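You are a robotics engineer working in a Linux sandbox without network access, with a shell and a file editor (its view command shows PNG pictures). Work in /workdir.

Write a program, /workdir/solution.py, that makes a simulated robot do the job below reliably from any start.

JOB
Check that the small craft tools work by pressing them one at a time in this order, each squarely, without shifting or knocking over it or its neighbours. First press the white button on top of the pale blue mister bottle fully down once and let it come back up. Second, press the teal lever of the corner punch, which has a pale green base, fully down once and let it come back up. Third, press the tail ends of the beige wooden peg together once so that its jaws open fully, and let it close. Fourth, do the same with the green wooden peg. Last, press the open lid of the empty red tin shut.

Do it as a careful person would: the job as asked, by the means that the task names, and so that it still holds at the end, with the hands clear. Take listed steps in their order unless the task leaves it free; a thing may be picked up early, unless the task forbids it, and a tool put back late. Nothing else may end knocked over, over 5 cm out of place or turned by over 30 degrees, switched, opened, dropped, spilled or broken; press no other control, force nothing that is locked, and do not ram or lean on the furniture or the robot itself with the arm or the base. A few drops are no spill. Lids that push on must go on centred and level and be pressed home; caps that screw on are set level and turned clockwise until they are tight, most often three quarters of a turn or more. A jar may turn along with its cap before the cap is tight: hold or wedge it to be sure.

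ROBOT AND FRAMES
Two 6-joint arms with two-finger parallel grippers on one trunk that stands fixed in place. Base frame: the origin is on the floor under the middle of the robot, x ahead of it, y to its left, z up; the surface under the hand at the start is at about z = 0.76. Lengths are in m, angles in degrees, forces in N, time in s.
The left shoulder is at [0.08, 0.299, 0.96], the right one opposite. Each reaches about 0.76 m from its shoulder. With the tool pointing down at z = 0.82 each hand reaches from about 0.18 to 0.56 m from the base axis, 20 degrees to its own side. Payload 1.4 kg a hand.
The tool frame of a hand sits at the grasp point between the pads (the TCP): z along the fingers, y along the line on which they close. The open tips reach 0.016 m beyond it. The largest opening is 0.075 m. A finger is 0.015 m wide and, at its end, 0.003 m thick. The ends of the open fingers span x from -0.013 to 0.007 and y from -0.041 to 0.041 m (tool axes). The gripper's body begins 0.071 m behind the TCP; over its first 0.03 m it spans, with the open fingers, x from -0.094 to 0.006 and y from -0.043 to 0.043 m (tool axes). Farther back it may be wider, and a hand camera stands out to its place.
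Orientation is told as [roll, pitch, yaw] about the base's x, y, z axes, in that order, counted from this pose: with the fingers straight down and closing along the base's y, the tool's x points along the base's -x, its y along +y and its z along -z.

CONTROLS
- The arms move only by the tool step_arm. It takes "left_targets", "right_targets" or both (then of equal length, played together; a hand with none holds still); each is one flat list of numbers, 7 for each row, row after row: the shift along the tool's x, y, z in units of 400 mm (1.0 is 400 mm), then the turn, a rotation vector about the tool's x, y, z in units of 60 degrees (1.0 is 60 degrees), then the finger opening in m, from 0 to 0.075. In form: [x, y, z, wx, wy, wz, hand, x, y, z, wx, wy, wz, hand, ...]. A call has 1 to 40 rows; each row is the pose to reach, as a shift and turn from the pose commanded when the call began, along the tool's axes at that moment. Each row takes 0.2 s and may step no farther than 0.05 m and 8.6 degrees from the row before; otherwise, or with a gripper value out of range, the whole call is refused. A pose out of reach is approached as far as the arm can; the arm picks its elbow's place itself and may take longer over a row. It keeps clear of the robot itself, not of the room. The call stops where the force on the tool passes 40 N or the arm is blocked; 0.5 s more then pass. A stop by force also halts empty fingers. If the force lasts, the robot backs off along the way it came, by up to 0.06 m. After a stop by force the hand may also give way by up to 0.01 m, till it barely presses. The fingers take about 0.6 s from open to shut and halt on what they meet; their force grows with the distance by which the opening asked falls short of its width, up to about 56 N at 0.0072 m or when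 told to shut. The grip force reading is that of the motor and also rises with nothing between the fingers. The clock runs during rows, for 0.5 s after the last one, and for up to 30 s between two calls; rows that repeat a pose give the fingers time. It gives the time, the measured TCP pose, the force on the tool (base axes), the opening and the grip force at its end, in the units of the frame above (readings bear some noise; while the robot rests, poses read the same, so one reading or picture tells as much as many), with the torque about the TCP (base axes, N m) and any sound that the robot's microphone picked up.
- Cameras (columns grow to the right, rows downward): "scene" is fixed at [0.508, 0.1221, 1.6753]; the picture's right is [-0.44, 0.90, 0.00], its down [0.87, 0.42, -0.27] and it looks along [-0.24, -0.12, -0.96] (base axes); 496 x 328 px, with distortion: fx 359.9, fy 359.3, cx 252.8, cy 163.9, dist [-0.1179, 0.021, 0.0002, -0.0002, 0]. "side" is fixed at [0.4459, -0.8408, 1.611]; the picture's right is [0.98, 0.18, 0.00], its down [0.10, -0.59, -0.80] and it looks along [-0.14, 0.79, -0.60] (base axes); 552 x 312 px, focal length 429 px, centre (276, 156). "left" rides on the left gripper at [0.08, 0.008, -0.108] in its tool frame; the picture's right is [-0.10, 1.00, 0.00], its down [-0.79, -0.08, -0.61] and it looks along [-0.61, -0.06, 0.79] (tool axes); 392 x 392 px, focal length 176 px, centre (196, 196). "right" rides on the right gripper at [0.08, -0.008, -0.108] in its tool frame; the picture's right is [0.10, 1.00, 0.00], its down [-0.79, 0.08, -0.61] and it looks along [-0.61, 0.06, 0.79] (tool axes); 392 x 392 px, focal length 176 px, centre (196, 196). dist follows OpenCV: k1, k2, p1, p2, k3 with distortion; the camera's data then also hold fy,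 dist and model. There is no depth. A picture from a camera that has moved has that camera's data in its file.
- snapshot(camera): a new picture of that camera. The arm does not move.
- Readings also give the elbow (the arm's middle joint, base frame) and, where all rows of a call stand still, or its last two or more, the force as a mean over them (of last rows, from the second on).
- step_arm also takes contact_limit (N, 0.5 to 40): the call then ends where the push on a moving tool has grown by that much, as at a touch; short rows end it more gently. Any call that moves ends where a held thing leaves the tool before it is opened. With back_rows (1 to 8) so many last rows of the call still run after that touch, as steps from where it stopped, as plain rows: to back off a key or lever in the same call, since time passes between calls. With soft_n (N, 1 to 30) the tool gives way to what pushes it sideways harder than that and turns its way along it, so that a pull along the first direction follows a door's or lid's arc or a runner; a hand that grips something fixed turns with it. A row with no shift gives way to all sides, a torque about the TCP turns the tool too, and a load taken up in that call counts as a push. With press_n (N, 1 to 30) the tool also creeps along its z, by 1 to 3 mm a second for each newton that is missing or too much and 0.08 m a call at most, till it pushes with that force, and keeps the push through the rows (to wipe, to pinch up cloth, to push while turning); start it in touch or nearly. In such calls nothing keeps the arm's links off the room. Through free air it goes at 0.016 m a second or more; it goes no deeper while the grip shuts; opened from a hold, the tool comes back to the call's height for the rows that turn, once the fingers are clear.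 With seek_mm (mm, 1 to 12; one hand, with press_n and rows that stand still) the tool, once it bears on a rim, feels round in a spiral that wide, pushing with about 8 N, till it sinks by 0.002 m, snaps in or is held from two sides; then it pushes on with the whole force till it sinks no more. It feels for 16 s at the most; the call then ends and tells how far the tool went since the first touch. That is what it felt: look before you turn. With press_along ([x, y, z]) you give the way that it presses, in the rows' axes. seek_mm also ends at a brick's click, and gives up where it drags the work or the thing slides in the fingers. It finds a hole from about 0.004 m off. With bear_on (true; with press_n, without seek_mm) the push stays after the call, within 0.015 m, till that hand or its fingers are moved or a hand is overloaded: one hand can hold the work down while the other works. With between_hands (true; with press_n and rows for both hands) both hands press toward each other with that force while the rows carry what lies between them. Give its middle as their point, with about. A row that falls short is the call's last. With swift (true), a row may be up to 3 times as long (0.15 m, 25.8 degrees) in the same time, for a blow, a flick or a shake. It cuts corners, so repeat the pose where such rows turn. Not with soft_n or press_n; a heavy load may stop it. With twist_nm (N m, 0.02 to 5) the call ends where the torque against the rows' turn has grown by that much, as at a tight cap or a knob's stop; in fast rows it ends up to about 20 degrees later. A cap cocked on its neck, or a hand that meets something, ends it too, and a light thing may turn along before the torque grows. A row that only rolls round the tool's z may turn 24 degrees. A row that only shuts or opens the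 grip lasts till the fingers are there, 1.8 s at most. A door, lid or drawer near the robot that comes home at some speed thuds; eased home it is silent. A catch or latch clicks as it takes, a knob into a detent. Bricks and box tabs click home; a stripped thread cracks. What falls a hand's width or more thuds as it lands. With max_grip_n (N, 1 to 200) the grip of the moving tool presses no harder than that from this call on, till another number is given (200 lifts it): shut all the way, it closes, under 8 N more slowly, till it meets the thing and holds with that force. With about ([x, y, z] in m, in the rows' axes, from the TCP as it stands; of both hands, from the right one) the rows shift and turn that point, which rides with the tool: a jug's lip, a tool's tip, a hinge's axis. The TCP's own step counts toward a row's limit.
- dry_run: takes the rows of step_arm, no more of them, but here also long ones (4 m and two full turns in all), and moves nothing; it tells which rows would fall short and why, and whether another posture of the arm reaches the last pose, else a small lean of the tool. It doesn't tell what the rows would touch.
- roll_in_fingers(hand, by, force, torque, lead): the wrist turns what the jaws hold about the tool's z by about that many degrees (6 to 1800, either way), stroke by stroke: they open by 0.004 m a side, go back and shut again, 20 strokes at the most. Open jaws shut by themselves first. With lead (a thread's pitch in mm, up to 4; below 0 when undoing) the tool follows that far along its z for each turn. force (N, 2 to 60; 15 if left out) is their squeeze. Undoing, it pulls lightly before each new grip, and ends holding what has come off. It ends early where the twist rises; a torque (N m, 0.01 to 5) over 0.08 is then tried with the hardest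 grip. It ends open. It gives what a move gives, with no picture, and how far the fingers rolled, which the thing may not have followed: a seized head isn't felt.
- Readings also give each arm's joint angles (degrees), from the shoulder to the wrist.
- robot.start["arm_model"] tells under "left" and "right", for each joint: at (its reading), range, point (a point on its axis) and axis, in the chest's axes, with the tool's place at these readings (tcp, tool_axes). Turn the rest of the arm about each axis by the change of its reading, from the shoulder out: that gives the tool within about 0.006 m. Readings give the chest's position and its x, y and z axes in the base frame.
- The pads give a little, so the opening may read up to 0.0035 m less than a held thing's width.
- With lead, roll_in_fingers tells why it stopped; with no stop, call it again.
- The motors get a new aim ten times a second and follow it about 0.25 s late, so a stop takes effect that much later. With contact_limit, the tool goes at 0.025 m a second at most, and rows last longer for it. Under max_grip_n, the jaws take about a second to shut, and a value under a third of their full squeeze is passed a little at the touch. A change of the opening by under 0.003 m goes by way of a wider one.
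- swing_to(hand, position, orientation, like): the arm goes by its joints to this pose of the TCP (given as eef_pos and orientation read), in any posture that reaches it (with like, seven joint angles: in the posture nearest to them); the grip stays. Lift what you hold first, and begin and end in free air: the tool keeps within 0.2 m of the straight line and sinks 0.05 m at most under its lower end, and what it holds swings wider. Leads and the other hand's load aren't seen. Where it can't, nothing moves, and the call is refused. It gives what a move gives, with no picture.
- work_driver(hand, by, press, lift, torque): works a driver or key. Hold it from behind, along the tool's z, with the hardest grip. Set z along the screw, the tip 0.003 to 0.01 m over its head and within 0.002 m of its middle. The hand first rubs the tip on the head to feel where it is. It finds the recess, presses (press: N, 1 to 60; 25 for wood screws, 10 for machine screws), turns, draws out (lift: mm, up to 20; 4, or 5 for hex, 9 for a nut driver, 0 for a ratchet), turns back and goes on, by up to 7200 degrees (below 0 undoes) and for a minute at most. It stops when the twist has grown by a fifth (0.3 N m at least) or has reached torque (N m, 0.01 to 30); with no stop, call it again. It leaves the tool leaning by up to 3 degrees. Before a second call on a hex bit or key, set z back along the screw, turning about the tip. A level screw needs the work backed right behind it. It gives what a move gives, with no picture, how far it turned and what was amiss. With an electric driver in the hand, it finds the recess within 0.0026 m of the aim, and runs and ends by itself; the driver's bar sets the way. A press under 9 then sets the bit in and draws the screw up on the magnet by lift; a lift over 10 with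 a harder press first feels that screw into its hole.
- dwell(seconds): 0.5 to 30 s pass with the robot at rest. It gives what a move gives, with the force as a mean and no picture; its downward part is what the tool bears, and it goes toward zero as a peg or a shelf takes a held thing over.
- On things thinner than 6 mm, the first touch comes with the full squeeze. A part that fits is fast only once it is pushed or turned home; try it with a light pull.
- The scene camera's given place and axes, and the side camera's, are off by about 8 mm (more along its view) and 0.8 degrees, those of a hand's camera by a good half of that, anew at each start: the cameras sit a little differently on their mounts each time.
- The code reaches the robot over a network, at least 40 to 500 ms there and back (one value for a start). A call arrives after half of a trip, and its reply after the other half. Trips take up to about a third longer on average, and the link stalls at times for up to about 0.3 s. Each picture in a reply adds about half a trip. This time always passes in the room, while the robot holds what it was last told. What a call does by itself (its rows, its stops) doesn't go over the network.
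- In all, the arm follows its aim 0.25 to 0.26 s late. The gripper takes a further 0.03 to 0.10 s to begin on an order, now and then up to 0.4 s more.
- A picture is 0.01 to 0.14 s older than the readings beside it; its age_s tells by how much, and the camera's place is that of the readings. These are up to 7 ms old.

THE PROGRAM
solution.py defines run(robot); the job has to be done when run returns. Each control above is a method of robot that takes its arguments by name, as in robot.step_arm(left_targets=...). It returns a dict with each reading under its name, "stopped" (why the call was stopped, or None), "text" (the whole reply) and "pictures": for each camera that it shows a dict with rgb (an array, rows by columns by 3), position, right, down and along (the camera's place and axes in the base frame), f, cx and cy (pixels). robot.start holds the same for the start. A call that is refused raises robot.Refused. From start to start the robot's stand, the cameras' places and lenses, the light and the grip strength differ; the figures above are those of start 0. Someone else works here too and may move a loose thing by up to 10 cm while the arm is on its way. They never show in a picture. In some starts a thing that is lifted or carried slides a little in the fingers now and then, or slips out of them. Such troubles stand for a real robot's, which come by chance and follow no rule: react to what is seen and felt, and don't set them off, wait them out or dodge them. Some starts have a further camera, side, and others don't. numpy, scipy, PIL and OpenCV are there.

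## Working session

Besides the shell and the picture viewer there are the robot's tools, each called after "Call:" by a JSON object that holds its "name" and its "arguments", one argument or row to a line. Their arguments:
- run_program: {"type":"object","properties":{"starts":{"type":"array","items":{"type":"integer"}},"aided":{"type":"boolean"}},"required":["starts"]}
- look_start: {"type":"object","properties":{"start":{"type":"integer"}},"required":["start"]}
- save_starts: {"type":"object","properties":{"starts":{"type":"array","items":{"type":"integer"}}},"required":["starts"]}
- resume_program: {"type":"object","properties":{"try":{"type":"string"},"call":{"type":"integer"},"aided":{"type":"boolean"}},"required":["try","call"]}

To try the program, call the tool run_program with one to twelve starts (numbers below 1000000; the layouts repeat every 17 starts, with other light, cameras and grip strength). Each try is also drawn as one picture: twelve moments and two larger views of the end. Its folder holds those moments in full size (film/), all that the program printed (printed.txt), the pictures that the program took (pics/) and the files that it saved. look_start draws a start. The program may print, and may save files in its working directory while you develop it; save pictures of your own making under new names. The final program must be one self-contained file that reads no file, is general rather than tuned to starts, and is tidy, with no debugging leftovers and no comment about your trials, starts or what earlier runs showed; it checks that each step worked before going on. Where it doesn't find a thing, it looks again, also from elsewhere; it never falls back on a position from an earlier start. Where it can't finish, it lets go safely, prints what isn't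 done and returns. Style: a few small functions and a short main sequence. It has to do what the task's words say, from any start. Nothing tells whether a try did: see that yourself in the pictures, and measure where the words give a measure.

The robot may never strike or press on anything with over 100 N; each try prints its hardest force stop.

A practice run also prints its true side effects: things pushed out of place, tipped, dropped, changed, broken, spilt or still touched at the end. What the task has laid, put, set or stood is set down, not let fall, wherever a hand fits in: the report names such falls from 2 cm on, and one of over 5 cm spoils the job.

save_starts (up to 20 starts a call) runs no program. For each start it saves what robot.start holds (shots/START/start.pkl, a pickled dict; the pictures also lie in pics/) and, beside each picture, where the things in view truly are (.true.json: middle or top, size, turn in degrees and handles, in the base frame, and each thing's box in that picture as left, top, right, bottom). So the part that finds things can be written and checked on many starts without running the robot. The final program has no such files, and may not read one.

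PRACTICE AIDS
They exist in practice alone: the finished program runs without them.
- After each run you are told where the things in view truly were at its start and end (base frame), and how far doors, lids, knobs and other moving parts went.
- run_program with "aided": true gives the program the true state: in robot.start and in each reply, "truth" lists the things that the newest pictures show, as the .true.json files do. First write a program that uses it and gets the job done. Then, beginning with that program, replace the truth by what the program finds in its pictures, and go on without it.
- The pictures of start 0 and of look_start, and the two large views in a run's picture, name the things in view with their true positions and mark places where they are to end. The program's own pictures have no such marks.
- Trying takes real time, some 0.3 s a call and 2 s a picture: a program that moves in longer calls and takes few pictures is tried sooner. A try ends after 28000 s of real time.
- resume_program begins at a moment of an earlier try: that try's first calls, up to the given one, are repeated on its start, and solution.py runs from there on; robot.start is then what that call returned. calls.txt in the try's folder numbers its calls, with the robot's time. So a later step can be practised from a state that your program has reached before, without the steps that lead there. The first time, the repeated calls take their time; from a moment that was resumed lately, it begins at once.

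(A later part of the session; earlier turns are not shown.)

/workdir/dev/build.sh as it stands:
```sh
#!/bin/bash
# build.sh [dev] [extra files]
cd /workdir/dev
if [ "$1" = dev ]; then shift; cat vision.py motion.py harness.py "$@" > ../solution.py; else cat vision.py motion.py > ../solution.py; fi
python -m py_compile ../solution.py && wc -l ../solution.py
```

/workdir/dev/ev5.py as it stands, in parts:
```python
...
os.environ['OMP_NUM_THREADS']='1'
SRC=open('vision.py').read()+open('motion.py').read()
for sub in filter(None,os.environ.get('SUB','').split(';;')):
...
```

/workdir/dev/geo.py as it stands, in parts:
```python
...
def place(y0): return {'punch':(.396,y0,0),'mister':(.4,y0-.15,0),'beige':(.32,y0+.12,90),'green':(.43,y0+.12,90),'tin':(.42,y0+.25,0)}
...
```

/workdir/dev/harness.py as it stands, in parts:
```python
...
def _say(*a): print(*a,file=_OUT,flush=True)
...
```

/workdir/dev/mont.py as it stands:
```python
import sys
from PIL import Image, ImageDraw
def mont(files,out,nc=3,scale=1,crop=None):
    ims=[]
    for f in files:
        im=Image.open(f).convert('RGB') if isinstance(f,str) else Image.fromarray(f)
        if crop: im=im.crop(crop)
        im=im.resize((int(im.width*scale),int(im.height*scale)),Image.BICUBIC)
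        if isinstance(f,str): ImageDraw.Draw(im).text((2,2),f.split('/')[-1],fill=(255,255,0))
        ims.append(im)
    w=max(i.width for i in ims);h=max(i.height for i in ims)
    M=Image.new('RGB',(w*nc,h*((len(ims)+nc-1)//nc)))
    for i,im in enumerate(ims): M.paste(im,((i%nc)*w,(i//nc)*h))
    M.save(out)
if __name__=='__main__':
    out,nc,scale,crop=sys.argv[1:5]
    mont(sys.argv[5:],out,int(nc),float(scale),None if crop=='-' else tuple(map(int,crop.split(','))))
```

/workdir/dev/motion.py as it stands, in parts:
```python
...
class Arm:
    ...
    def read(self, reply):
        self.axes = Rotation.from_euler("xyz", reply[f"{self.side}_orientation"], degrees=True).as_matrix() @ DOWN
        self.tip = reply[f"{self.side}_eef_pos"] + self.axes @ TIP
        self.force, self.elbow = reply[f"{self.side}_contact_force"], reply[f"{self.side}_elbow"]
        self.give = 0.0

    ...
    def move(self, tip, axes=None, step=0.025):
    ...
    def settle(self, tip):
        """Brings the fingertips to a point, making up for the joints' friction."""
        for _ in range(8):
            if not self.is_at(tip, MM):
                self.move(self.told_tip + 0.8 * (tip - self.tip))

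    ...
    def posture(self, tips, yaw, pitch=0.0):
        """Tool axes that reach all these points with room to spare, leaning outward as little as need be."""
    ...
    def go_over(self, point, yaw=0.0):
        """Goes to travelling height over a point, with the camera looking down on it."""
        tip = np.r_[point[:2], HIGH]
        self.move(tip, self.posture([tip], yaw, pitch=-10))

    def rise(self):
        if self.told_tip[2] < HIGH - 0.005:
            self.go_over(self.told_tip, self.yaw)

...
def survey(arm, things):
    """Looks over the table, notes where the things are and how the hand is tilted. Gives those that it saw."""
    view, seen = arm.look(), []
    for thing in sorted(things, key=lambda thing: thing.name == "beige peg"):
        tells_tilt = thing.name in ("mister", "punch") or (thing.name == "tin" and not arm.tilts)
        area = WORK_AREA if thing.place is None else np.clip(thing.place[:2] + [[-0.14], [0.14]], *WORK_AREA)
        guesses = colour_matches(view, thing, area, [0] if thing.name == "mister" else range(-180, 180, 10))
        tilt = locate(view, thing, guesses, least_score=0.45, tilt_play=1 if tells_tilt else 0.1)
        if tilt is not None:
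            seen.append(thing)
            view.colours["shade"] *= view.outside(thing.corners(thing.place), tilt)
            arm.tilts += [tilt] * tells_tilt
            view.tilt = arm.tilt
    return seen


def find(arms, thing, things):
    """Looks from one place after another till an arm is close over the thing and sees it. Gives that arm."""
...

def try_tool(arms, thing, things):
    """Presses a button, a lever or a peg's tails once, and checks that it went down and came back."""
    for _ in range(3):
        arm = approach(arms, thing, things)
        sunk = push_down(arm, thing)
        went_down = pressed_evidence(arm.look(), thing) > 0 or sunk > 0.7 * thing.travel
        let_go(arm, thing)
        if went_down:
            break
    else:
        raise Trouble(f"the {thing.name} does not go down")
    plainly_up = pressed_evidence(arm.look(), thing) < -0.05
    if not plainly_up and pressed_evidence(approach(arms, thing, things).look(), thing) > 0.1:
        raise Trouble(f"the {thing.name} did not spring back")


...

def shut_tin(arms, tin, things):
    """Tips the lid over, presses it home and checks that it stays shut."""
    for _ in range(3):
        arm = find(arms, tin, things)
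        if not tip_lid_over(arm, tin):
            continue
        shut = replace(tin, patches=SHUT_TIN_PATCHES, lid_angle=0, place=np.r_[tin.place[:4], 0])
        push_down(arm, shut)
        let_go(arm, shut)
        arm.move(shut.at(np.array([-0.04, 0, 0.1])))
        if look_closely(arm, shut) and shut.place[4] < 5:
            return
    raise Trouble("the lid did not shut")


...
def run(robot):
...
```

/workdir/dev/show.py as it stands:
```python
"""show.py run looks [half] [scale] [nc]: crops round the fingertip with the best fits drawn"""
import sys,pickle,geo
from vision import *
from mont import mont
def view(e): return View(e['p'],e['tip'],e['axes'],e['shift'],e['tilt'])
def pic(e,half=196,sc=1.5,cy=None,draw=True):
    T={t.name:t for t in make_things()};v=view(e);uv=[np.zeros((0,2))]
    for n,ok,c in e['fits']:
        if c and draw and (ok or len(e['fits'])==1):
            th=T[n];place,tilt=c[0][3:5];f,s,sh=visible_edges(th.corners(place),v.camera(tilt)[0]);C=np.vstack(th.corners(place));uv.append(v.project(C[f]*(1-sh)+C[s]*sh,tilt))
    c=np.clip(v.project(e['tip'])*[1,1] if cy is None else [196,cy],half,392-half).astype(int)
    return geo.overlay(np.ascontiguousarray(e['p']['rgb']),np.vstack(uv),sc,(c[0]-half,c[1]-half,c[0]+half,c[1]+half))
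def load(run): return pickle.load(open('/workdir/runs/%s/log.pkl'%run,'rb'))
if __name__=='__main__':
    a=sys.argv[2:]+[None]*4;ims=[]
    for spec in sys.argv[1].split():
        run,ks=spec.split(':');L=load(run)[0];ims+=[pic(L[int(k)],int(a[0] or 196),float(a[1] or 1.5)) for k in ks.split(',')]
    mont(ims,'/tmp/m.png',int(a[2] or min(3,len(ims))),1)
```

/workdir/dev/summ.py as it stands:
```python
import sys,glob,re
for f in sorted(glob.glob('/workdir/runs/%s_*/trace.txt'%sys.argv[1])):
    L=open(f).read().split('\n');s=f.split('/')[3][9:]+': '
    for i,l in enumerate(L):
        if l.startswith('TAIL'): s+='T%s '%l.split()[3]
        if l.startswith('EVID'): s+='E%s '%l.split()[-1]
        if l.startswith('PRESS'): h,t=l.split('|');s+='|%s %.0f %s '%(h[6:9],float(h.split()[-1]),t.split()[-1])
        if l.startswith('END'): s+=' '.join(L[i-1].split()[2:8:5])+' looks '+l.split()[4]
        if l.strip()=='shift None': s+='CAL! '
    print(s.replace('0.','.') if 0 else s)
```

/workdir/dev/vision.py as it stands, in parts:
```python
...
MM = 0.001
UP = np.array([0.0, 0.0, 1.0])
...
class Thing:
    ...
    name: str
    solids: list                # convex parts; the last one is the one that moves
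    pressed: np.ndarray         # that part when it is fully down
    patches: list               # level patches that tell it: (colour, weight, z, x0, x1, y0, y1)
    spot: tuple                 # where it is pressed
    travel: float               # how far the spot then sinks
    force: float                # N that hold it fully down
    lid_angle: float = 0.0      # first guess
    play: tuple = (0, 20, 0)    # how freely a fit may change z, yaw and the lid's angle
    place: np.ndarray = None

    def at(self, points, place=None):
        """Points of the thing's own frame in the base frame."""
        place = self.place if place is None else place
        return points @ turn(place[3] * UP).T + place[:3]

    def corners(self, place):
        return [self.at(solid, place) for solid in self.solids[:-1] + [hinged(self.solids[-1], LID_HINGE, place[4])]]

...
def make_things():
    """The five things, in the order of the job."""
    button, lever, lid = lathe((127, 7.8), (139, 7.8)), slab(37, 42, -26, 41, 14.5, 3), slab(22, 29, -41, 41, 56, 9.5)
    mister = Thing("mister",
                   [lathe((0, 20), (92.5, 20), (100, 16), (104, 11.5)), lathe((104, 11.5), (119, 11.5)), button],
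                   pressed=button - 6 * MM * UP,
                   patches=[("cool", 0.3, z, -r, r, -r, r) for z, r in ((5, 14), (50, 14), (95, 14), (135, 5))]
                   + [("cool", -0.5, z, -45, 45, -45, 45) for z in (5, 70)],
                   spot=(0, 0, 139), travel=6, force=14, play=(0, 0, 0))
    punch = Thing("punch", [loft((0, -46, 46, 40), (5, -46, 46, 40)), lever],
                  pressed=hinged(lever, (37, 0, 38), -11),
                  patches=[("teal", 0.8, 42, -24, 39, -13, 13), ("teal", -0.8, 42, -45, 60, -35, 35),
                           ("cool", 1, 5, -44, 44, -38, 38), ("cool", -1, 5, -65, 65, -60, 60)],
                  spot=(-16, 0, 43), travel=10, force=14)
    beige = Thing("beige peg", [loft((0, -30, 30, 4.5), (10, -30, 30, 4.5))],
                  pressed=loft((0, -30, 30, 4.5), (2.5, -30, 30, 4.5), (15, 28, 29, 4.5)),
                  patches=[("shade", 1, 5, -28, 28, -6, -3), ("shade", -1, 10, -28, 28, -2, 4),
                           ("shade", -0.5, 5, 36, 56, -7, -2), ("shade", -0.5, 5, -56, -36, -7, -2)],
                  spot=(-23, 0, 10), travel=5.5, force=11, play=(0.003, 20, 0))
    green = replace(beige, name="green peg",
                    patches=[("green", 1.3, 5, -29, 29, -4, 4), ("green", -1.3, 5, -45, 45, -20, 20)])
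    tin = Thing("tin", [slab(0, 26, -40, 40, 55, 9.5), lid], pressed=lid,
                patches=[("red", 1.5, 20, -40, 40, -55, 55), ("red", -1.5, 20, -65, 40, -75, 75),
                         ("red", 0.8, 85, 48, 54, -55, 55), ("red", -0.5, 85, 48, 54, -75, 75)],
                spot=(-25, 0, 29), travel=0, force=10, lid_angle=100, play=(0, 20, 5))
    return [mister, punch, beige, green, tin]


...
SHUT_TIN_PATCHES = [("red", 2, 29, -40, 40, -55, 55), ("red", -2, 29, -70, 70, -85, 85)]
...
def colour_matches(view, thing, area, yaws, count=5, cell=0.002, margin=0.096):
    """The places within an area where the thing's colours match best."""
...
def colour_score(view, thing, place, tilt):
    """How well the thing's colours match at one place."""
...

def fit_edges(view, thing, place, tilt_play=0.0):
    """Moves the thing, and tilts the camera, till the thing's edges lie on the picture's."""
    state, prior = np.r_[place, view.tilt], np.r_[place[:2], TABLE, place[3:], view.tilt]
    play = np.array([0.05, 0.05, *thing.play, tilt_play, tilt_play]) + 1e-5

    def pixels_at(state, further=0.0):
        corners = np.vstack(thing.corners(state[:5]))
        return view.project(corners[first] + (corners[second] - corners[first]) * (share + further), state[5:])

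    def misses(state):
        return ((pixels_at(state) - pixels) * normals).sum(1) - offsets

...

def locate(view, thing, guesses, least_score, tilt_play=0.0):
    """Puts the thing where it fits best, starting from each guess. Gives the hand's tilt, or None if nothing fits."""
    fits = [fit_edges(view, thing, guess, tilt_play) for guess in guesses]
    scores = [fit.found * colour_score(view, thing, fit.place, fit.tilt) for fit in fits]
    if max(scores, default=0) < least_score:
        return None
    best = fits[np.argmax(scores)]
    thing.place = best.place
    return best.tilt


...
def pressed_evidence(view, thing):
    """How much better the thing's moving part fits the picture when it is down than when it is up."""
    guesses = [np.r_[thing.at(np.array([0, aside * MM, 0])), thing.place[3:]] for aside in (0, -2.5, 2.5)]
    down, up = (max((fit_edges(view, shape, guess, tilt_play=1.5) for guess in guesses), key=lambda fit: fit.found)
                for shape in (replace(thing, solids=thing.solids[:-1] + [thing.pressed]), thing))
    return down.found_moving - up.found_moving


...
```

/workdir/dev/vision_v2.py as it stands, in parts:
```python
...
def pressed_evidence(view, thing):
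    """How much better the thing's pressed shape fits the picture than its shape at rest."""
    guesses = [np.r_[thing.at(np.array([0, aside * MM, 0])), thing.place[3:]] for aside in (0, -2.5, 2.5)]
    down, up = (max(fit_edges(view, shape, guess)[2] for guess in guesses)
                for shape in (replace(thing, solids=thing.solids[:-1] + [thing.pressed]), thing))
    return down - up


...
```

```bash
cd /workdir/dev; python - <<'E'
s=open('vision.py').read()
s=s.replace('''    play: tuple = (0, 20, 0)    # how freely a fit may change z, yaw and the lid's angle
''','''    play: tuple = (0, 20, 0)    # how freely a fit may change z, yaw and the lid's angle
    tells_tilt: int = 0         # how well its shape tells the hand's tilt: 0 not at all, 2 well
''')
s=s.replace("travel=6, force=14, play=(0, 0, 0))","travel=6, force=14, play=(0, 0, 0), tells_tilt=2)")
s=s.replace("travel=10, force=14)","travel=10, force=14, tells_tilt=2)")
s=s.replace("lid_angle=100, play=(0, 20, 5))","lid_angle=100, play=(0, 20, 5), tells_tilt=1)")
s=s.replace('''    return down.found_moving - up.found_moving
''','''    return down.found_moving - up.found_moving if max(down.found, up.found) > 0.45 else 0.0
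''')
s=s.replace('''"""How much better the thing's moving part fits the picture when it is down than when it is up."""''','''"""How much better the thing's moving part fits the picture down than up; zero if the thing is not there."""''')
open('vision.py','w').write(s)
s=open('motion.py').read()
s=s.replace('''        tells_tilt = thing.name in ("mister", "punch") or (thing.name == "tin" and not arm.tilts)
''','')
s=s.replace("tilt_play=1 if tells_tilt else 0.1","tilt_play=thing.tells_tilt").replace("[tilt] * tells_tilt","[tilt] * thing.tells_tilt")
open('motion.py','w').write(s)
E
./build.sh dev; python ev5.py 011 013 015
```

```text
679 ../solution.py
mister    near n=19 true min 0.60 (303:2) med 0.74 (edges min 0.76 col min 0.70) least margin 0.30 205:2; seen 42/65, wrongly 0
      false 013_start300:18 0.30=0.64*0.47 @0.51 -0.07 -0 true 0.00
punch     near n=13 true min 0.75 (205:2) med 0.91 (edges min 0.82 col min 0.91) least margin 0.17 205:2; seen 65/65, wrongly 0
beige peg near n=17 true min 0.50 (301:18) med 0.87 (edges min 0.77 col min 0.64) least margin 0.50 300:18; seen 35/65, wrongly 0
      false 011_start204:7 0.43=0.66*0.64 @0.38 0.25 -89 true 0.38
green peg near n=10 true min 1.00 (301:18) med 1.05 (edges min 0.99 col min 1.00) least margin 0.93 204:17; seen 61/65, wrongly 0
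tin       near n=12 true min 0.63 (301:23) med 0.78 (edges min 0.66 col min 0.85) least margin 0.14 203:21; seen 47/65, wrongly 0
      false 013_start302:2 0.25=0.51*0.49 @0.40 0.18 -29 true 0.00
```

Call:
{"name": "run_program", "arguments": {
  "starts": [306]
}}

```text
start 306: the program ran to its end; ended at 354 s after 273 calls; force stops 0; side effects: none; picture: runs/016_start306/film.png
truly, at the start (base frame, m): mister button middle [0.4, -0.15, 0.893], slid to -0.0 (shut 0.0, open 0.006); corner punch lever middle [0.404, 0.0, 0.799], turned to -0.0 degrees (shut 0.0, open 11.0); beige clip jaw middle [0.32, 0.125, 0.768], turned to -0.0 degrees (shut 0.0, open 12.0); green clip jaw middle [0.43, 0.125, 0.768], turned to -0.0 degrees (shut 0.0, open 12.0); clip tin lid middle [0.471, 0.25, 0.829], turned to 100.0 degrees (shut 0.0, open 115.0); clip tin middle [0.42, 0.25, 0.773], turned -90.0 degrees; beige wooden clip middle [0.32, 0.12, 0.762], turned -90.0 degrees; green wooden clip middle [0.43, 0.12, 0.762], turned -90.0 degrees; water mister middle [0.4, -0.15, 0.82], turned -90.0 degrees; corner punch middle [0.396, 0.0, 0.781], turned -90.0 degrees; cream card base middle [0.575, -0.505, 0.76], turned -88.0 degrees; black card panel middle [0.587, 0.047, 0.765], turned -94.0 degrees; copper spacer panel middle [0.587, 0.045, 0.766], turned -93.0 degrees; white background panel middle [0.615, -0.35, 0.76], turned -92.0 degrees; clear glue cap middle [0.727, 0.161, 0.781], turned -90.0 degrees; copper art deco frame middle [0.596, -0.054, 0.765], turned -95.0 degrees
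truly, at the end (base frame, m): mister button middle [0.399, -0.15, 0.893], slid to -0.0 (shut 0.0, open 0.006); corner punch lever middle [0.404, 0.0, 0.799], turned to -0.0 degrees (shut 0.0, open 11.0); beige clip jaw middle [0.321, 0.122, 0.768], turned to -0.0 degrees (shut 0.0, open 12.0); green clip jaw middle [0.43, 0.122, 0.768], turned to -0.0 degrees (shut 0.0, open 12.0); clip tin lid middle [0.419, 0.25, 0.788], turned to -0.0 degrees (shut 0.0, open 115.0); clip tin middle [0.419, 0.25, 0.773], turned -90.0 degrees; water mister middle [0.399, -0.15, 0.82], turned -90.0 degrees; beige wooden clip middle [0.321, 0.117, 0.762], turned -90.0 degrees; cream card base middle [0.575, -0.505, 0.76], turned -88.0 degrees; green wooden clip middle [0.43, 0.118, 0.762], turned -90.0 degrees; white background panel middle [0.615, -0.35, 0.76], turned -92.0 degrees
truly, parts that move: mister button slides from 0 (shut) to 6 (open) mm: -0 at the start, -0 to 6 on the way, -0 at the end; corner punch lever turns from 0 (shut) to 11 (open) degrees: -0 at the start, -0 to 11 on the way, -0 at the end; beige clip jaw turns from 0 (shut) to 12 (open) degrees: -0 at the start, -0 to 11.5 on the way, -0 at the end; green clip jaw turns from 0 (shut) to 12 (open) degrees: -0 at the start, -0 to 11.5 on the way, -0 at the end; clip tin lid turns from 0 (shut) to 115 (open) degrees: 100 at the start, -0 to 100 on the way, -0 at the end
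```

Call:
{"name": "run_program", "arguments": {
  "starts": [313,314,315,316,317,318,319,320]
}}

```text
start 313: the program ran to its end; ended at 345 s after 283 calls; force stops 0; side effects: none; picture: runs/017_start313/film.png
truly, at the start (base frame, m): mister button middle [0.4, -0.25, 0.893], slid to -0.0 (shut 0.0, open 0.006); corner punch lever middle [0.404, -0.1, 0.799], turned to -0.0 degrees (shut 0.0, open 11.0); beige clip jaw middle [0.32, 0.025, 0.768], turned to -0.0 degrees (shut 0.0, open 12.0); green clip jaw middle [0.43, 0.025, 0.768], turned to -0.0 degrees (shut 0.0, open 12.0); clip tin lid middle [0.471, 0.15, 0.829], turned to 100.0 degrees (shut 0.0, open 115.0); clip tin middle [0.42, 0.15, 0.773], turned -90.0 degrees; beige wooden clip middle [0.32, 0.02, 0.762], turned -90.0 degrees; green wooden clip middle [0.43, 0.02, 0.762], turned -90.0 degrees; water mister middle [0.4, -0.25, 0.82], turned -90.0 degrees; corner punch middle [0.396, -0.1, 0.781], turned -90.0 degrees; cream card base middle [0.575, -0.605, 0.76], turned -88.0 degrees; black card panel middle [0.587, -0.053, 0.765], turned -94.0 degrees; copper spacer panel middle [0.587, -0.055, 0.766], turned -93.0 degrees; white background panel middle [0.615, -0.45, 0.76], turned -92.0 degrees
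truly, at the end (base frame, m): mister button middle [0.399, -0.25, 0.893], slid to -0.0 (shut 0.0, open 0.006); corner punch lever middle [0.404, -0.1, 0.799], turned to -0.0 degrees (shut 0.0, open 11.0); beige clip jaw middle [0.32, 0.025, 0.768], turned to -0.0 degrees (shut 0.0, open 12.0); green clip jaw middle [0.43, 0.025, 0.768], turned to -0.0 degrees (shut 0.0, open 12.0); clip tin lid middle [0.419, 0.15, 0.788], turned to -0.0 degrees (shut 0.0, open 115.0); water mister middle [0.399, -0.25, 0.82], turned -90.0 degrees; ruler middle [0.515, 0.67, 0.761], turned -89.0 degrees; clip tin middle [0.419, 0.15, 0.773], turned -90.0 degrees; cream card base middle [0.575, -0.605, 0.76], turned -88.0 degrees; white background panel middle [0.615, -0.45, 0.76], turned -92.0 degrees; corner punch middle [0.396, -0.1, 0.781], turned -90.0 degrees
truly, parts that move: mister button slides from 0 (shut) to 6 (open) mm: -0 at the start, -0 to 6 on the way, -0 at the end; corner punch lever turns from 0 (shut) to 11 (open) degrees: -0 at the start, -0 to 11 on the way, -0 at the end; beige clip jaw turns from 0 (shut) to 12 (open) degrees: -0 at the start, -0 to 11.5 on the way, -0 at the end; green clip jaw turns from 0 (shut) to 12 (open) degrees: -0 at the start, -0 to 11.5 on the way, -0 at the end; clip tin lid turns from 0 (shut) to 115 (open) degrees: 100 at the start, -0 to 100 on the way, -0 at the end

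start 314: the program ran to its end; ended at 318 s after 284 calls; force stops 0; side effects: none; picture: runs/017_start314/film.png
truly, at the start (base frame, m): mister button middle [0.4, -0.2, 0.893], slid to -0.0 (shut 0.0, open 0.006); corner punch lever middle [0.404, -0.05, 0.799], turned to -0.0 degrees (shut 0.0, open 11.0); beige clip jaw middle [0.32, 0.075, 0.768], turned to -0.0 degrees (shut 0.0, open 12.0); green clip jaw middle [0.43, 0.075, 0.768], turned to -0.0 degrees (shut 0.0, open 12.0); clip tin lid middle [0.471, 0.2, 0.829], turned to 100.0 degrees (shut 0.0, open 115.0); beige wooden clip middle [0.32, 0.07, 0.762], turned -90.0 degrees; clip tin middle [0.42, 0.2, 0.773], turned -90.0 degrees; water mister middle [0.4, -0.2, 0.82], turned -90.0 degrees; green wooden clip middle [0.43, 0.07, 0.762], turned -90.0 degrees; corner punch middle [0.396, -0.05, 0.781], turned -90.0 degrees; cream card base middle [0.575, -0.555, 0.76], turned -88.0 degrees; white background panel middle [0.615, -0.4, 0.76], turned -92.0 degrees; copper spacer panel middle [0.587, -0.005, 0.766], turned -93.0 degrees; black card panel middle [0.587, -0.003, 0.765], turned -94.0 degrees
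truly, at the end (base frame, m): mister button middle [0.4, -0.2, 0.893], slid to -0.0 (shut 0.0, open 0.006); corner punch lever middle [0.404, -0.05, 0.799], turned to -0.0 degrees (shut 0.0, open 11.0); beige clip jaw middle [0.32, 0.072, 0.768], turned to -0.0 degrees (shut 0.0, open 12.0); green clip jaw middle [0.431, 0.074, 0.768], turned to -0.0 degrees (shut 0.0, open 12.0); clip tin lid middle [0.419, 0.2, 0.788], turned to -0.0 degrees (shut 0.0, open 115.0); water mister middle [0.4, -0.2, 0.82], turned -90.0 degrees; clip tin middle [0.419, 0.2, 0.773], turned -90.0 degrees; cream card base middle [0.575, -0.555, 0.76], turned -88.0 degrees; white background panel middle [0.615, -0.4, 0.76], turned -92.0 degrees; ruler middle [0.515, 0.72, 0.761], turned -89.0 degrees; beige wooden clip middle [0.32, 0.067, 0.762], turned -90.0 degrees
truly, parts that move: mister button slides from 0 (shut) to 6 (open) mm: -0 at the start, -0 to 6 on the way, -0 at the end; corner punch lever turns from 0 (shut) to 11 (open) degrees: -0 at the start, -0 to 11 on the way, -0 at the end; beige clip jaw turns from 0 (shut) to 12 (open) degrees: -0 at the start, -0 to 11.5 on the way, -0 at the end; green clip jaw turns from 0 (shut) to 12 (open) degrees: -0 at the start, -0 to 11.5 on the way, -0 at the end; clip tin lid turns from 0 (shut) to 115 (open) degrees: 100 at the start, -0 to 100 on the way, -0 at the end

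start 315: the program ran to its end; ended at 378 s after 274 calls; force stops 0; side effects: none; picture: runs/017_start315/film.png
truly, at the start (base frame, m): mister button middle [0.4, -0.15, 0.893], slid to -0.0 (shut 0.0, open 0.006); corner punch lever middle [0.404, 0.0, 0.799], turned to -0.0 degrees (shut 0.0, open 11.0); beige clip jaw middle [0.32, 0.125, 0.768], turned to -0.0 degrees (shut 0.0, open 12.0); green clip jaw middle [0.43, 0.125, 0.768], turned to -0.0 degrees (shut 0.0, open 12.0); clip tin lid middle [0.471, 0.25, 0.829], turned to 100.0 degrees (shut 0.0, open 115.0); water mister middle [0.4, -0.15, 0.82], turned -90.0 degrees; corner punch middle [0.396, 0.0, 0.781], turned -90.0 degrees; beige wooden clip middle [0.32, 0.12, 0.762], turned -90.0 degrees; clip tin middle [0.42, 0.25, 0.773], turned -90.0 degrees; green wooden clip middle [0.43, 0.12, 0.762], turned -90.0 degrees; copper art deco frame middle [0.596, -0.054, 0.765], turned -95.0 degrees; copper spacer panel middle [0.587, 0.045, 0.766], turned -93.0 degrees; black card panel middle [0.587, 0.047, 0.765], turned -94.0 degrees; long copper strip middle [0.624, 0.238, 0.765], turned 100.0 degrees; short copper strip middle [0.63, 0.262, 0.766], turned 68.0 degrees
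truly, at the end (base frame, m): mister button middle [0.399, -0.15, 0.893], slid to -0.0 (shut 0.0, open 0.006); corner punch lever middle [0.404, 0.0, 0.799], turned to -0.0 degrees (shut 0.0, open 11.0); beige clip jaw middle [0.32, 0.124, 0.768], turned to -0.0 degrees (shut 0.0, open 12.0); green clip jaw middle [0.43, 0.121, 0.768], turned to -0.0 degrees (shut 0.0, open 12.0); clip tin lid middle [0.419, 0.25, 0.788], turned to -0.0 degrees (shut 0.0, open 115.0); clip tin middle [0.419, 0.25, 0.773], turned -90.0 degrees; water mister middle [0.399, -0.15, 0.82], turned -90.0 degrees; cream card base middle [0.575, -0.505, 0.76], turned -88.0 degrees; beige wooden clip middle [0.32, 0.119, 0.762], turned -90.0 degrees; green wooden clip middle [0.43, 0.117, 0.762], turned -90.0 degrees; white background panel middle [0.615, -0.35, 0.76], turned -92.0 degrees
truly, parts that move: mister button slides from 0 (shut) to 6 (open) mm: -0 at the start, -0 to 6 on the way, -0 at the end; corner punch lever turns from 0 (shut) to 11 (open) degrees: -0 at the start, -0 to 11 on the way, -0 at the end; beige clip jaw turns from 0 (shut) to 12 (open) degrees: -0 at the start, -0 to 11.5 on the way, -0 at the end; green clip jaw turns from 0 (shut) to 12 (open) degrees: -0 at the start, -0 to 11.5 on the way, -0 at the end; clip tin lid turns from 0 (shut) to 115 (open) degrees: 100 at the start, 0 to 100 on the way, -0 at the end

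start 316: the program ran to its end; ended at 369 s after 294 calls; force stops 0; side effects: none; picture: runs/017_start316/film.png
truly, at the start (base frame, m): mister button middle [0.4, -0.25, 0.893], slid to -0.0 (shut 0.0, open 0.006); corner punch lever middle [0.404, -0.1, 0.799], turned to -0.0 degrees (shut 0.0, open 11.0); beige clip jaw middle [0.32, 0.025, 0.768], turned to -0.0 degrees (shut 0.0, open 12.0); green clip jaw middle [0.43, 0.025, 0.768], turned to -0.0 degrees (shut 0.0, open 12.0); clip tin lid middle [0.471, 0.15, 0.829], turned to 100.0 degrees (shut 0.0, open 115.0); corner punch middle [0.396, -0.1, 0.781], turned -90.0 degrees; water mister middle [0.4, -0.25, 0.82], turned -90.0 degrees; clip tin middle [0.42, 0.15, 0.773], turned -90.0 degrees; beige wooden clip middle [0.32, 0.02, 0.762], turned -90.0 degrees; green wooden clip middle [0.43, 0.02, 0.762], turned -90.0 degrees; copper spacer panel middle [0.587, -0.055, 0.766], turned -93.0 degrees; black card panel middle [0.587, -0.053, 0.765], turned -94.0 degrees; copper art deco frame middle [0.596, -0.154, 0.765], turned -95.0 degrees; glass craft mat middle [0.691, -0.053, 0.762], turned -90.0 degrees
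truly, at the end (base frame, m): mister button middle [0.4, -0.25, 0.893], slid to -0.0 (shut 0.0, open 0.006); corner punch lever middle [0.404, -0.1, 0.799], turned to -0.0 degrees (shut 0.0, open 11.0); beige clip jaw middle [0.322, 0.027, 0.768], turned to -0.0 degrees (shut 0.0, open 12.0); green clip jaw middle [0.43, 0.025, 0.768], turned to -0.0 degrees (shut 0.0, open 12.0); clip tin lid middle [0.419, 0.15, 0.788], turned to -0.0 degrees (shut 0.0, open 115.0); water mister middle [0.4, -0.25, 0.82], turned -90.0 degrees; ruler middle [0.515, 0.67, 0.761], turned -89.0 degrees; clip tin middle [0.419, 0.15, 0.773], turned -90.0 degrees; cream card base middle [0.575, -0.605, 0.76], turned -88.0 degrees; white background panel middle [0.615, -0.45, 0.76], turned -92.0 degrees; corner punch middle [0.396, -0.1, 0.781], turned -90.0 degrees
truly, parts that move: mister button slides from 0 (shut) to 6 (open) mm: -0 at the start, -0 to 6 on the way, -0 at the end; corner punch lever turns from 0 (shut) to 11 (open) degrees: -0 at the start, -0 to 11 on the way, -0 at the end; beige clip jaw turns from 0 (shut) to 12 (open) degrees: -0 at the start, -0 to 11.5 on the way, -0 at the end; green clip jaw turns from 0 (shut) to 12 (open) degrees: -0 at the start, -0 to 11.5 on the way, -0 at the end; clip tin lid turns from 0 (shut) to 115 (open) degrees: 100 at the start, -0 to 100 on the way, -0 at the end; tweezer leg turns from 0 (shut) to 4 (open) degrees: -0 at the start, -0 to -0 on the way, -0 at the end

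start 317: the program ran to its end; ended at 339 s after 276 calls; force stops 0; side effects: none; picture: runs/017_start317/film.png
truly, at the start (base frame, m): mister button middle [0.4, -0.2, 0.893], slid to -0.0 (shut 0.0, open 0.006); corner punch lever middle [0.404, -0.05, 0.799], turned to -0.0 degrees (shut 0.0, open 11.0); beige clip jaw middle [0.32, 0.075, 0.768], turned to -0.0 degrees (shut 0.0, open 12.0); green clip jaw middle [0.43, 0.075, 0.768], turned to -0.0 degrees (shut 0.0, open 12.0); clip tin lid middle [0.471, 0.2, 0.829], turned to 100.0 degrees (shut 0.0, open 115.0); beige wooden clip middle [0.32, 0.07, 0.762], turned -90.0 degrees; clip tin middle [0.42, 0.2, 0.773], turned -90.0 degrees; water mister middle [0.4, -0.2, 0.82], turned -90.0 degrees; green wooden clip middle [0.43, 0.07, 0.762], turned -90.0 degrees; corner punch middle [0.396, -0.05, 0.781], turned -90.0 degrees; cream card base middle [0.575, -0.555, 0.76], turned -88.0 degrees; white background panel middle [0.615, -0.4, 0.76], turned -92.0 degrees; long copper strip middle [0.624, 0.188, 0.765], turned 100.0 degrees; black card panel middle [0.587, -0.003, 0.765], turned -94.0 degrees; copper spacer panel middle [0.587, -0.005, 0.766], turned -93.0 degrees
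truly, at the end (base frame, m): mister button middle [0.399, -0.2, 0.893], slid to -0.0 (shut 0.0, open 0.006); corner punch lever middle [0.404, -0.05, 0.799], turned to -0.0 degrees (shut 0.0, open 11.0); beige clip jaw middle [0.32, 0.075, 0.768], turned to -0.0 degrees (shut 0.0, open 12.0); green clip jaw middle [0.431, 0.073, 0.768], turned to -0.0 degrees (shut 0.0, open 12.0); clip tin lid middle [0.419, 0.2, 0.788], turned to -0.0 degrees (shut 0.0, open 115.0); water mister middle [0.399, -0.2, 0.82], turned -90.0 degrees; clip tin middle [0.419, 0.2, 0.773], turned -90.0 degrees; cream card base middle [0.575, -0.555, 0.76], turned -88.0 degrees; beige wooden clip middle [0.32, 0.07, 0.762], turned -90.0 degrees; ruler middle [0.515, 0.72, 0.761], turned -89.0 degrees
truly, parts that move: mister button slides from 0 (shut) to 6 (open) mm: -0 at the start, -0 to 6 on the way, -0 at the end; corner punch lever turns from 0 (shut) to 11 (open) degrees: -0 at the start, -0 to 11 on the way, -0 at the end; beige clip jaw turns from 0 (shut) to 12 (open) degrees: -0 at the start, -0 to 11.5 on the way, -0 at the end; green clip jaw turns from 0 (shut) to 12 (open) degrees: -0 at the start, -0 to 11.5 on the way, -0 at the end; clip tin lid turns from 0 (shut) to 115 (open) degrees: 100 at the start, -0 to 100 on the way, -0 at the end

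start 318: the program ran to its end; ended at 362 s after 282 calls; force stops 0; side effects: none; picture: runs/017_start318/film.png
truly, at the start (base frame, m): mister button middle [0.4, -0.25, 0.893], slid to -0.0 (shut 0.0, open 0.006); corner punch lever middle [0.404, -0.1, 0.799], turned to -0.0 degrees (shut 0.0, open 11.0); beige clip jaw middle [0.32, 0.025, 0.768], turned to -0.0 degrees (shut 0.0, open 12.0); green clip jaw middle [0.43, 0.025, 0.768], turned to -0.0 degrees (shut 0.0, open 12.0); clip tin lid middle [0.471, 0.15, 0.829], turned to 100.0 degrees (shut 0.0, open 115.0); corner punch middle [0.396, -0.1, 0.781], turned -90.0 degrees; water mister middle [0.4, -0.25, 0.82], turned -90.0 degrees; beige wooden clip middle [0.32, 0.02, 0.762], turned -90.0 degrees; clip tin middle [0.42, 0.15, 0.773], turned -90.0 degrees; green wooden clip middle [0.43, 0.02, 0.762], turned -90.0 degrees; copper spacer panel middle [0.587, -0.055, 0.766], turned -93.0 degrees; black card panel middle [0.587, -0.053, 0.765], turned -94.0 degrees; copper art deco frame middle [0.596, -0.154, 0.765], turned -95.0 degrees; long copper strip middle [0.624, 0.138, 0.765], turned 100.0 degrees; glass craft mat middle [0.691, -0.053, 0.762], turned -90.0 degrees
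truly, at the end (base frame, m): mister button middle [0.399, -0.25, 0.893], slid to -0.0 (shut 0.0, open 0.006); corner punch lever middle [0.404, -0.1, 0.799], turned to -0.0 degrees (shut 0.0, open 11.0); beige clip jaw middle [0.32, 0.022, 0.768], turned to -0.0 degrees (shut 0.0, open 12.0); green clip jaw middle [0.43, 0.023, 0.768], turned to -0.0 degrees (shut 0.0, open 12.0); clip tin lid middle [0.419, 0.15, 0.788], turned to -0.0 degrees (shut 0.0, open 115.0); water mister middle [0.4, -0.25, 0.82], turned -90.0 degrees; ruler middle [0.515, 0.67, 0.761], turned -89.0 degrees; clip tin middle [0.419, 0.15, 0.773], turned -90.0 degrees; cream card base middle [0.575, -0.605, 0.76], turned -88.0 degrees; white background panel middle [0.615, -0.45, 0.76], turned -92.0 degrees; corner punch middle [0.396, -0.1, 0.781], turned -90.0 degrees
truly, parts that move: mister button slides from 0 (shut) to 6 (open) mm: -0 at the start, -0 to 6 on the way, -0 at the end; corner punch lever turns from 0 (shut) to 11 (open) degrees: -0 at the start, -0 to 11 on the way, -0 at the end; beige clip jaw turns from 0 (shut) to 12 (open) degrees: -0 at the start, -0 to 11.5 on the way, -0 at the end; green clip jaw turns from 0 (shut) to 12 (open) degrees: -0 at the start, -0 to 11.5 on the way, -0 at the end; clip tin lid turns from 0 (shut) to 115 (open) degrees: 100 at the start, -0 to 100 on the way, -0 at the end

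start 319: the program ran to its end; ended at 361 s after 283 calls; force stops 0; side effects: none; picture: runs/017_start319/film.png
truly, at the start (base frame, m): mister button middle [0.4, -0.2, 0.893], slid to -0.0 (shut 0.0, open 0.006); corner punch lever middle [0.404, -0.05, 0.799], turned to -0.0 degrees (shut 0.0, open 11.0); beige clip jaw middle [0.32, 0.075, 0.768], turned to -0.0 degrees (shut 0.0, open 12.0); green clip jaw middle [0.43, 0.075, 0.768], turned to -0.0 degrees (shut 0.0, open 12.0); clip tin lid middle [0.471, 0.2, 0.829], turned to 100.0 degrees (shut 0.0, open 115.0); clip tin middle [0.42, 0.2, 0.773], turned -90.0 degrees; beige wooden clip middle [0.32, 0.07, 0.762], turned -90.0 degrees; corner punch middle [0.396, -0.05, 0.781], turned -90.0 degrees; green wooden clip middle [0.43, 0.07, 0.762], turned -90.0 degrees; water mister middle [0.4, -0.2, 0.82], turned -90.0 degrees; long copper strip middle [0.624, 0.188, 0.765], turned 100.0 degrees; short copper strip middle [0.63, 0.212, 0.766], turned 68.0 degrees; black card panel middle [0.587, -0.003, 0.765], turned -94.0 degrees; copper spacer panel middle [0.587, -0.005, 0.766], turned -93.0 degrees; copper art deco frame middle [0.596, -0.104, 0.765], turned -95.0 degrees; clear glue cap middle [0.727, 0.111, 0.781], turned -90.0 degrees
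truly, at the end (base frame, m): mister button middle [0.399, -0.2, 0.893], slid to -0.0 (shut 0.0, open 0.006); corner punch lever middle [0.404, -0.05, 0.799], turned to -0.0 degrees (shut 0.0, open 11.0); beige clip jaw middle [0.321, 0.074, 0.768], turned to -0.0 degrees (shut 0.0, open 12.0); green clip jaw middle [0.43, 0.074, 0.768], turned to -0.0 degrees (shut 0.0, open 12.0); clip tin lid middle [0.419, 0.199, 0.788], turned to -0.0 degrees (shut 0.0, open 115.0); water mister middle [0.399, -0.2, 0.82], turned -90.0 degrees; clip tin middle [0.42, 0.199, 0.773], turned -90.0 degrees; cream card base middle [0.575, -0.555, 0.76], turned -88.0 degrees; beige wooden clip middle [0.321, 0.069, 0.762], turned -90.0 degrees; ruler middle [0.515, 0.72, 0.761], turned -89.0 degrees
truly, parts that move: mister button slides from 0 (shut) to 6 (open) mm: -0 at the start, -0 to 6 on the way, -0 at the end; corner punch lever turns from 0 (shut) to 11 (open) degrees: -0 at the start, -0 to 11 on the way, -0 at the end; beige clip jaw turns from 0 (shut) to 12 (open) degrees: -0 at the start, -0 to 11.5 on the way, -0 at the end; green clip jaw turns from 0 (shut) to 12 (open) degrees: -0 at the start, -0 to 11.5 on the way, -0 at the end; clip tin lid turns from 0 (shut) to 115 (open) degrees: 100 at the start, -0 to 100 on the way, -0 at the end

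start 320: the program ran to its end; ended at 338 s after 265 calls; force stops 0; side effects: none; picture: runs/017_start320/film.png
truly, at the start (base frame, m): mister button middle [0.4, -0.2, 0.893], slid to -0.0 (shut 0.0, open 0.006); corner punch lever middle [0.404, -0.05, 0.799], turned to -0.0 degrees (shut 0.0, open 11.0); beige clip jaw middle [0.32, 0.075, 0.768], turned to -0.0 degrees (shut 0.0, open 12.0); green clip jaw middle [0.43, 0.075, 0.768], turned to -0.0 degrees (shut 0.0, open 12.0); clip tin lid middle [0.471, 0.2, 0.829], turned to 100.0 degrees (shut 0.0, open 115.0); clip tin middle [0.42, 0.2, 0.773], turned -90.0 degrees; corner punch middle [0.396, -0.05, 0.781], turned -90.0 degrees; water mister middle [0.4, -0.2, 0.82], turned -90.0 degrees; beige wooden clip middle [0.32, 0.07, 0.762], turned -90.0 degrees; green wooden clip middle [0.43, 0.07, 0.762], turned -90.0 degrees; long copper strip middle [0.624, 0.188, 0.765], turned 100.0 degrees; copper spacer panel middle [0.587, -0.005, 0.766], turned -93.0 degrees; black card panel middle [0.587, -0.003, 0.765], turned -94.0 degrees; copper art deco frame middle [0.596, -0.104, 0.765], turned -95.0 degrees
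truly, at the end (base frame, m): mister button middle [0.399, -0.2, 0.893], slid to -0.0 (shut 0.0, open 0.006); corner punch lever middle [0.404, -0.05, 0.799], turned to -0.0 degrees (shut 0.0, open 11.0); beige clip jaw middle [0.32, 0.074, 0.768], turned to -0.0 degrees (shut 0.0, open 12.0); green clip jaw middle [0.431, 0.073, 0.768], turned to -0.0 degrees (shut 0.0, open 12.0); clip tin lid middle [0.419, 0.2, 0.788], turned to -0.0 degrees (shut 0.0, open 115.0); water mister middle [0.399, -0.2, 0.82], turned -90.0 degrees; clip tin middle [0.42, 0.2, 0.773], turned -90.0 degrees; cream card base middle [0.575, -0.555, 0.76], turned -88.0 degrees; white background panel middle [0.615, -0.4, 0.76], turned -92.0 degrees; ruler middle [0.515, 0.72, 0.761], turned -89.0 degrees; beige wooden clip middle [0.32, 0.07, 0.762], turned -90.0 degrees
truly, parts that move: mister button slides from 0 (shut) to 6 (open) mm: -0 at the start, -0 to 6 on the way, -0 at the end; corner punch lever turns from 0 (shut) to 11 (open) degrees: -0 at the start, -0 to 11 on the way, -0 at the end; beige clip jaw turns from 0 (shut) to 12 (open) degrees: -0 at the start, -0 to 11.5 on the way, -0 at the end; green clip jaw turns from 0 (shut) to 12 (open) degrees: -0 at the start, -0 to 11.5 on the way, -0 at the end; clip tin lid turns from 0 (shut) to 115 (open) degrees: 100 at the start, -0 to 100 on the way, -0 at the end
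```

```bash
cd /workdir/dev; python summ.py 016; python summ.py 017
```

```text
306: |mis 9 -7.6/16 E0.35 E-0.43 |pun 7 -9.5/16 E0.51 E-0.36 T-0.61 |bei 6 -6.4/13 E0.16 E-0.17 T0.61 |gre 4 -7.3/13 E0.24 E-0.19 |tin 1 -1.3/13 0.55=0.73*0.75 a-0 looks 26
313: |mis 7 -7.6/16 E0.43 E-0.54 |pun 9 -12.1/17 E0.45 E-0.61 T-0.77 |bei 5 -5.6/14 E0.30 E-0.17 T0.66 |gre 6 -6.5/13 E0.39 E-0.14 |tin 1 -0.6/12 0.50=0.71*0.71 a1 looks 27
314: |mis 8 -8.0/17 E0.44 E-0.35 |pun 9 -11.4/15 E0.44 E-0.23 T-0.47 |bei 6 -5.5/13 E0.27 E-0.16 T0.28 |gre 2 -5.9/14 E0.33 E-0.17 |tin 1 -0.6/12 0.49=0.67*0.73 a-0 looks 26
315: |mis 8 -7.6/16 E0.49 E-0.45 |pun 10 -7.5/15 E0.45 E-0.53 T-0.49 |bei 2 -5.7/15 E0.26 E-0.16 T-0.36 |gre 7 -6.6/13 E0.21 E-0.22 |tin 1 -1.2/12 0.46=0.61*0.75 a-4 looks 27
316: |mis 7 -7.7/16 E0.30 E-0.52 |pun 7 -11.1/16 E0.37 E-0.54 T-0.64 |bei 7 -6.7/14 E0.26 E-0.18 T-0.63 |gre 6 -6.5/12 E0.37 E-0.22 |tin 1 -0.4/13 0.50=0.70*0.71 a0 looks 27
317: |mis 10 -7.7/17 E-0.06 E-0.47 |pun 10 -10.7/17 E0.34 E-0.49 T-0.56 |bei 6 -6.3/14 E0.31 E-0.14 T-0.54 |gre 7 -6.9/12 E0.20 E-0.20 |tin 1 -1.2/13 0.56=0.75*0.75 a1 looks 26
318: |mis 7 -7.8/16 E0.25 E-0.55 |pun 10 -11.1/16 E0.48 E-0.60 T-0.84 |bei 7 -4.1/12 E0.24 E-0.30 T-0.57 |gre 5 -4.5/13 E0.37 E-0.18 |tin 1 -0.1/12 0.35=0.46*0.77 a-1 looks 26
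319: |mis 7 -7.7/16 E0.58 E-0.55 |pun 11 -11.3/16 E0.53 E-0.43 T-0.42 |bei 4 -7.0/13 E0.18 E-0.17 T0.78 |gre 4 -8.1/14 E0.39 E-0.11 |tin 1 -1.2/12 0.59=0.83*0.71 a-2 looks 27
320: |mis 8 -5.5/16 E0.22 E-0.47 |pun 9 -7.2/17 E0.33 E-0.28 T-0.59 |bei 7 -5.8/12 E0.25 E-0.20 T0.49 |gre 6 -5.3/13 E0.19 E-0.17 |tin 1 -0.2/11 0.53=0.72*0.73 a-1 looks 25
```

```bash
cd /workdir/dev; cp vision.py vision_v3.py; cp motion.py motion_v3.py; cat > t5.py <<'E'
from show import *
import glob
from multiprocessing import Pool
def one(run):
    L=load(run)[0];T={t.name:t for t in make_things()};R=[];last={}
    for k,e in enumerate(L):
        for n,ok,c in e['fits']:
            if e['by'].startswith('look_cl') and n in('mister','punch','tin'):
                th=T[n];prev=last[n];tag=n
                if e['by'].endswith('shut_tin'): th=replace(th,patches=SHUT_TIN_PATCHES,lid_angle=0);prev=np.r_[prev[:4],0];tag='shut'
                v=view(e);G=colour_matches(v,th,prev[:2]+[[-.02],[.02]],[prev[3]],count=2)+[prev];o=[]
                for tp in (0,th.tells_tilt,2):
                    fs=[fit_edges(v,th,g,tp) for g in G];sc=[f.found*colour_score(v,th,f.place,f.tilt) for f in fs];f=fs[np.argmax(sc)]
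                    o.append(np.r_[max(sc),f.place[4],th.at(MM*np.array(th.spot),f.place)[:2]*1000])
                R.append((tag,run[9:],np.array(o)))
            if ok: last[n]=c[0][3]
    return R
R=sum(Pool(2).map(one,[f.split('/')[2] for f in sorted(glob.glob('../runs/01[3567]_*'))]),[])
for tag in('mister','punch','tin','shut'):
    o=np.array([r[2] for r in R if r[0]==tag]);d=o[:,1,2:]-o[:,0,2:]
    print(tag,len(o),'min',o[:,:,0].min(0).round(2),'med',np.median(o[:,:,0],0).round(2),'lid',o[:,:,1].min(0).round(1),o[:,:,1].max(0).round(1),'dxy',d.mean(0).round(2),np.abs(d).max(0).round(1))
E
python t5.py
```

```text
mister 33 min [0.47 0.61 0.61] med [0.65 0.72 0.72] lid [-0. -0. -0.] [0. 0. 0.] dxy [ 0.03 -0.71] [1.7 2.8]
punch 29 min [0.39 0.46 0.46] med [0.54 0.55 0.55] lid [-0. -0. -0.] [0. 0. 0.] dxy [ 0.02 -1.08] [0.4 2.3]
tin 13 min [0.66 0.64 0.72] med [0.89 0.87 0.89] lid [ 96.2  98.7 100.2] [101.8 104.3 106.4] dxy [-6.74 -1.35] [11.7  7.4]
shut 13 min [0.35 0.51 0.55] med [0.53 0.63 0.63] lid [-3.8 -2.5 -2.1] [ 1.2 -0.7 -0.4] dxy [-2.07  0.44] [3.1 0.9]
```

```bash
cd /workdir/dev; cat > t6.py <<'E'
from show import *
import glob
from multiprocessing import Pool
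def one(run):
    L=load(run)[0];T={t.name:t for t in make_things()};R=[]
    for k,e in enumerate(L):
        if e['by'].startswith('try_tool') and len(L[k-1]['fits'])==1:
            n,ok,c=L[k-1]['fits'][0];pl=c[0][3].copy();th=T[n]
            if th.is_peg: pl[3]%=180
            sp=MM*np.array(th.spot);old=th.at(sp,pl);new=th.at(sp,fit_edges(view(L[k-1]),th,pl,2).place)
            f=max((fit_edges(view(e),replace(th,solids=th.solids[:-1]+[th.pressed]),np.r_[th.at(np.array([0,a*MM,0]),pl),pl[3:]],2) for a in (0,-2.5,2.5)),key=lambda f:f.found)
            held=th.at(sp,f.place);R.append((n,(held-old)[:2]/MM,(held-new)[:2]/MM,(held-e['tip'])[:2]/MM))
    return R
R=sum(Pool(2).map(one,[f.split('/')[2] for a in sys.argv[1:] for f in sorted(glob.glob('../runs/%s_*'%a))]),[])
for n in ('mister','punch','beige peg','green peg'):
    a=np.array([r[1:] for r in R if r[0]==n]);print(n,len(a),*['%s mean %s sd %s max %s'%(t,a[:,i].mean(0).round(1),a[:,i].std(0).round(1),np.abs(a[:,i]).max(0).round(1)) for i,t in enumerate(('old','new','tip'))],sep=' | ')
E
python t6.py '01[34567]'
```

```text
mister | 24 | old mean [-1.7 -0.1] sd [0.5 0.8] max [2.9 1.7] | new mean [-1.6  0.4] sd [0.3 0.4] max [2.3 1.4] | tip mean [-1.3 -0.2] sd [0.6 0.7] max [2.8 1.5]
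punch | 13 | old mean [-0.4 -0.5] sd [0.6 0.6] max [1.5 1.6] | new mean [-0.4  0.4] sd [0.6 0.5] max [1.4 1.2] | tip mean [-0.3 -0.5] sd [0.5 0.6] max [1.3 1.4]
beige peg | 13 | old mean [-0.5 -1. ] sd [0.8 0.8] max [1.5 2.5] | new mean [-0.3 -1.1] sd [0.8 0.7] max [1.2 2.3] | tip mean [ 0.6 -0.1] sd [0.7 0.7] max [1.9 1.9]
green peg | 13 | old mean [-0.2 -0.5] sd [0.8 0.7] max [1.9 1.9] | new mean [ 0.1 -0.5] sd [0.7 0.7] max [1.5 2. ] | tip mean [0.6 0.3] sd [0.7 0.7] max [1.9 1.9]
```

```bash
cd /workdir/dev; python - <<'E'
s=open('vision.py').read()
s=s.replace("def locate(view, thing, guesses, least_score, tilt_play=0.0):","def locate(view, thing, guesses, least_score):")
s=s.replace("fits = [fit_edges(view, thing, guess, tilt_play) for guess in guesses]","fits = [fit_edges(view, thing, guess) for guess in guesses]")
s=s.replace("def fit_edges(view, thing, place, tilt_play=0.0):","def fit_edges(view, thing, place):")
s=s.replace("*thing.play, tilt_play, tilt_play]","*thing.play, thing.tells_tilt, thing.tells_tilt]")
s=s.replace("fit_edges(view, shape, guess, tilt_play=1.5)","fit_edges(view, shape, guess)")
open('vision.py','w').write(s)
s=open('motion.py').read()
s=s.replace(", tilt_play=thing.tells_tilt","")
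open('motion.py','w').write(s)
E
grep -n tilt_play vision.py motion.py
cat > stage.py <<'E'

# staging (practice only): the robot itself rearranges things after it has first seen them
_tt=try_tool;_done=[]
def _carry(arms,th,things,off,z,yaw0,d,dyaw,opening,grip):
    arm=find(arms,th,things);p=th.at(MM*np.array([off,0,z]));q=p+MM*np.array([*d,0])
    arm.opening=opening;arm.go_over(p,yaw0);a=arm.posture([p,p+.03*UP],yaw0);arm.move(p+.03*UP,a);arm.settle(p+.03*UP);arm.move(arm.told_tip-.03*UP,step=.005)
    arm.opening=grip;arm.move(arm.told_tip+.0001*UP,step=.00002);arm.move(arm.told_tip+.02*UP,step=.005)
    b=arm.posture([q,q+.03*UP],yaw0+dyaw);arm.move(q+.02*UP,b,step=.008);arm.move(q,step=.004)
    arm.opening=opening;arm.move(q+.0001*UP,step=.00002);arm.move(q+.07*UP,step=.01);arm.rise();arm.opening=0.0
def try_tool(arms,thing,things):
    if not _done:
        _done.append(1);m,p,b,g,t=things;r=np.random.default_rng(int(abs(arms[0].robot.start['right_eef_pos'][0])*1e4));case=CASE
        plan=[[(m,0,85,0,(40,-85),0,.07,.036),(p,5,12,0,(-60,-30),25,.07,.037),(b,0,4,-60-30,(-50,60),50,.04,.004),(g,0,4,-90,(-55,-10),-35,.04,.004),(t,-40,12,-90,(-20,85),20,.03,0)],
              [(m,0,85,0,(-90,30),0,.07,.036),(p,5,12,0,(40,-60),-30,.07,.037),(b,0,4,-90,(-20,-70),90,.04,.004),(g,0,4,-90,(60,-10),20,.04,.004),(t,-40,12,-90,(-90,20),-15,.03,0)]][case]
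        for th,*a in plan:
            _carry(arms,th,things,*a)
        for th,pl in zip(things,_first): th.place=pl
        _say('STAGED')
    return _tt(arms,thing,things)
_first=[None]*5;_sv=survey
def survey(arm,things):
    r=_sv(arm,things)
    for i,th in enumerate(things):
        if _first[i] is None: _first[i]=th.place
    return r
E
echo "CASE=0" > case.py; ./build.sh dev stage.py case.py
```

```text
705 ../solution.py
```

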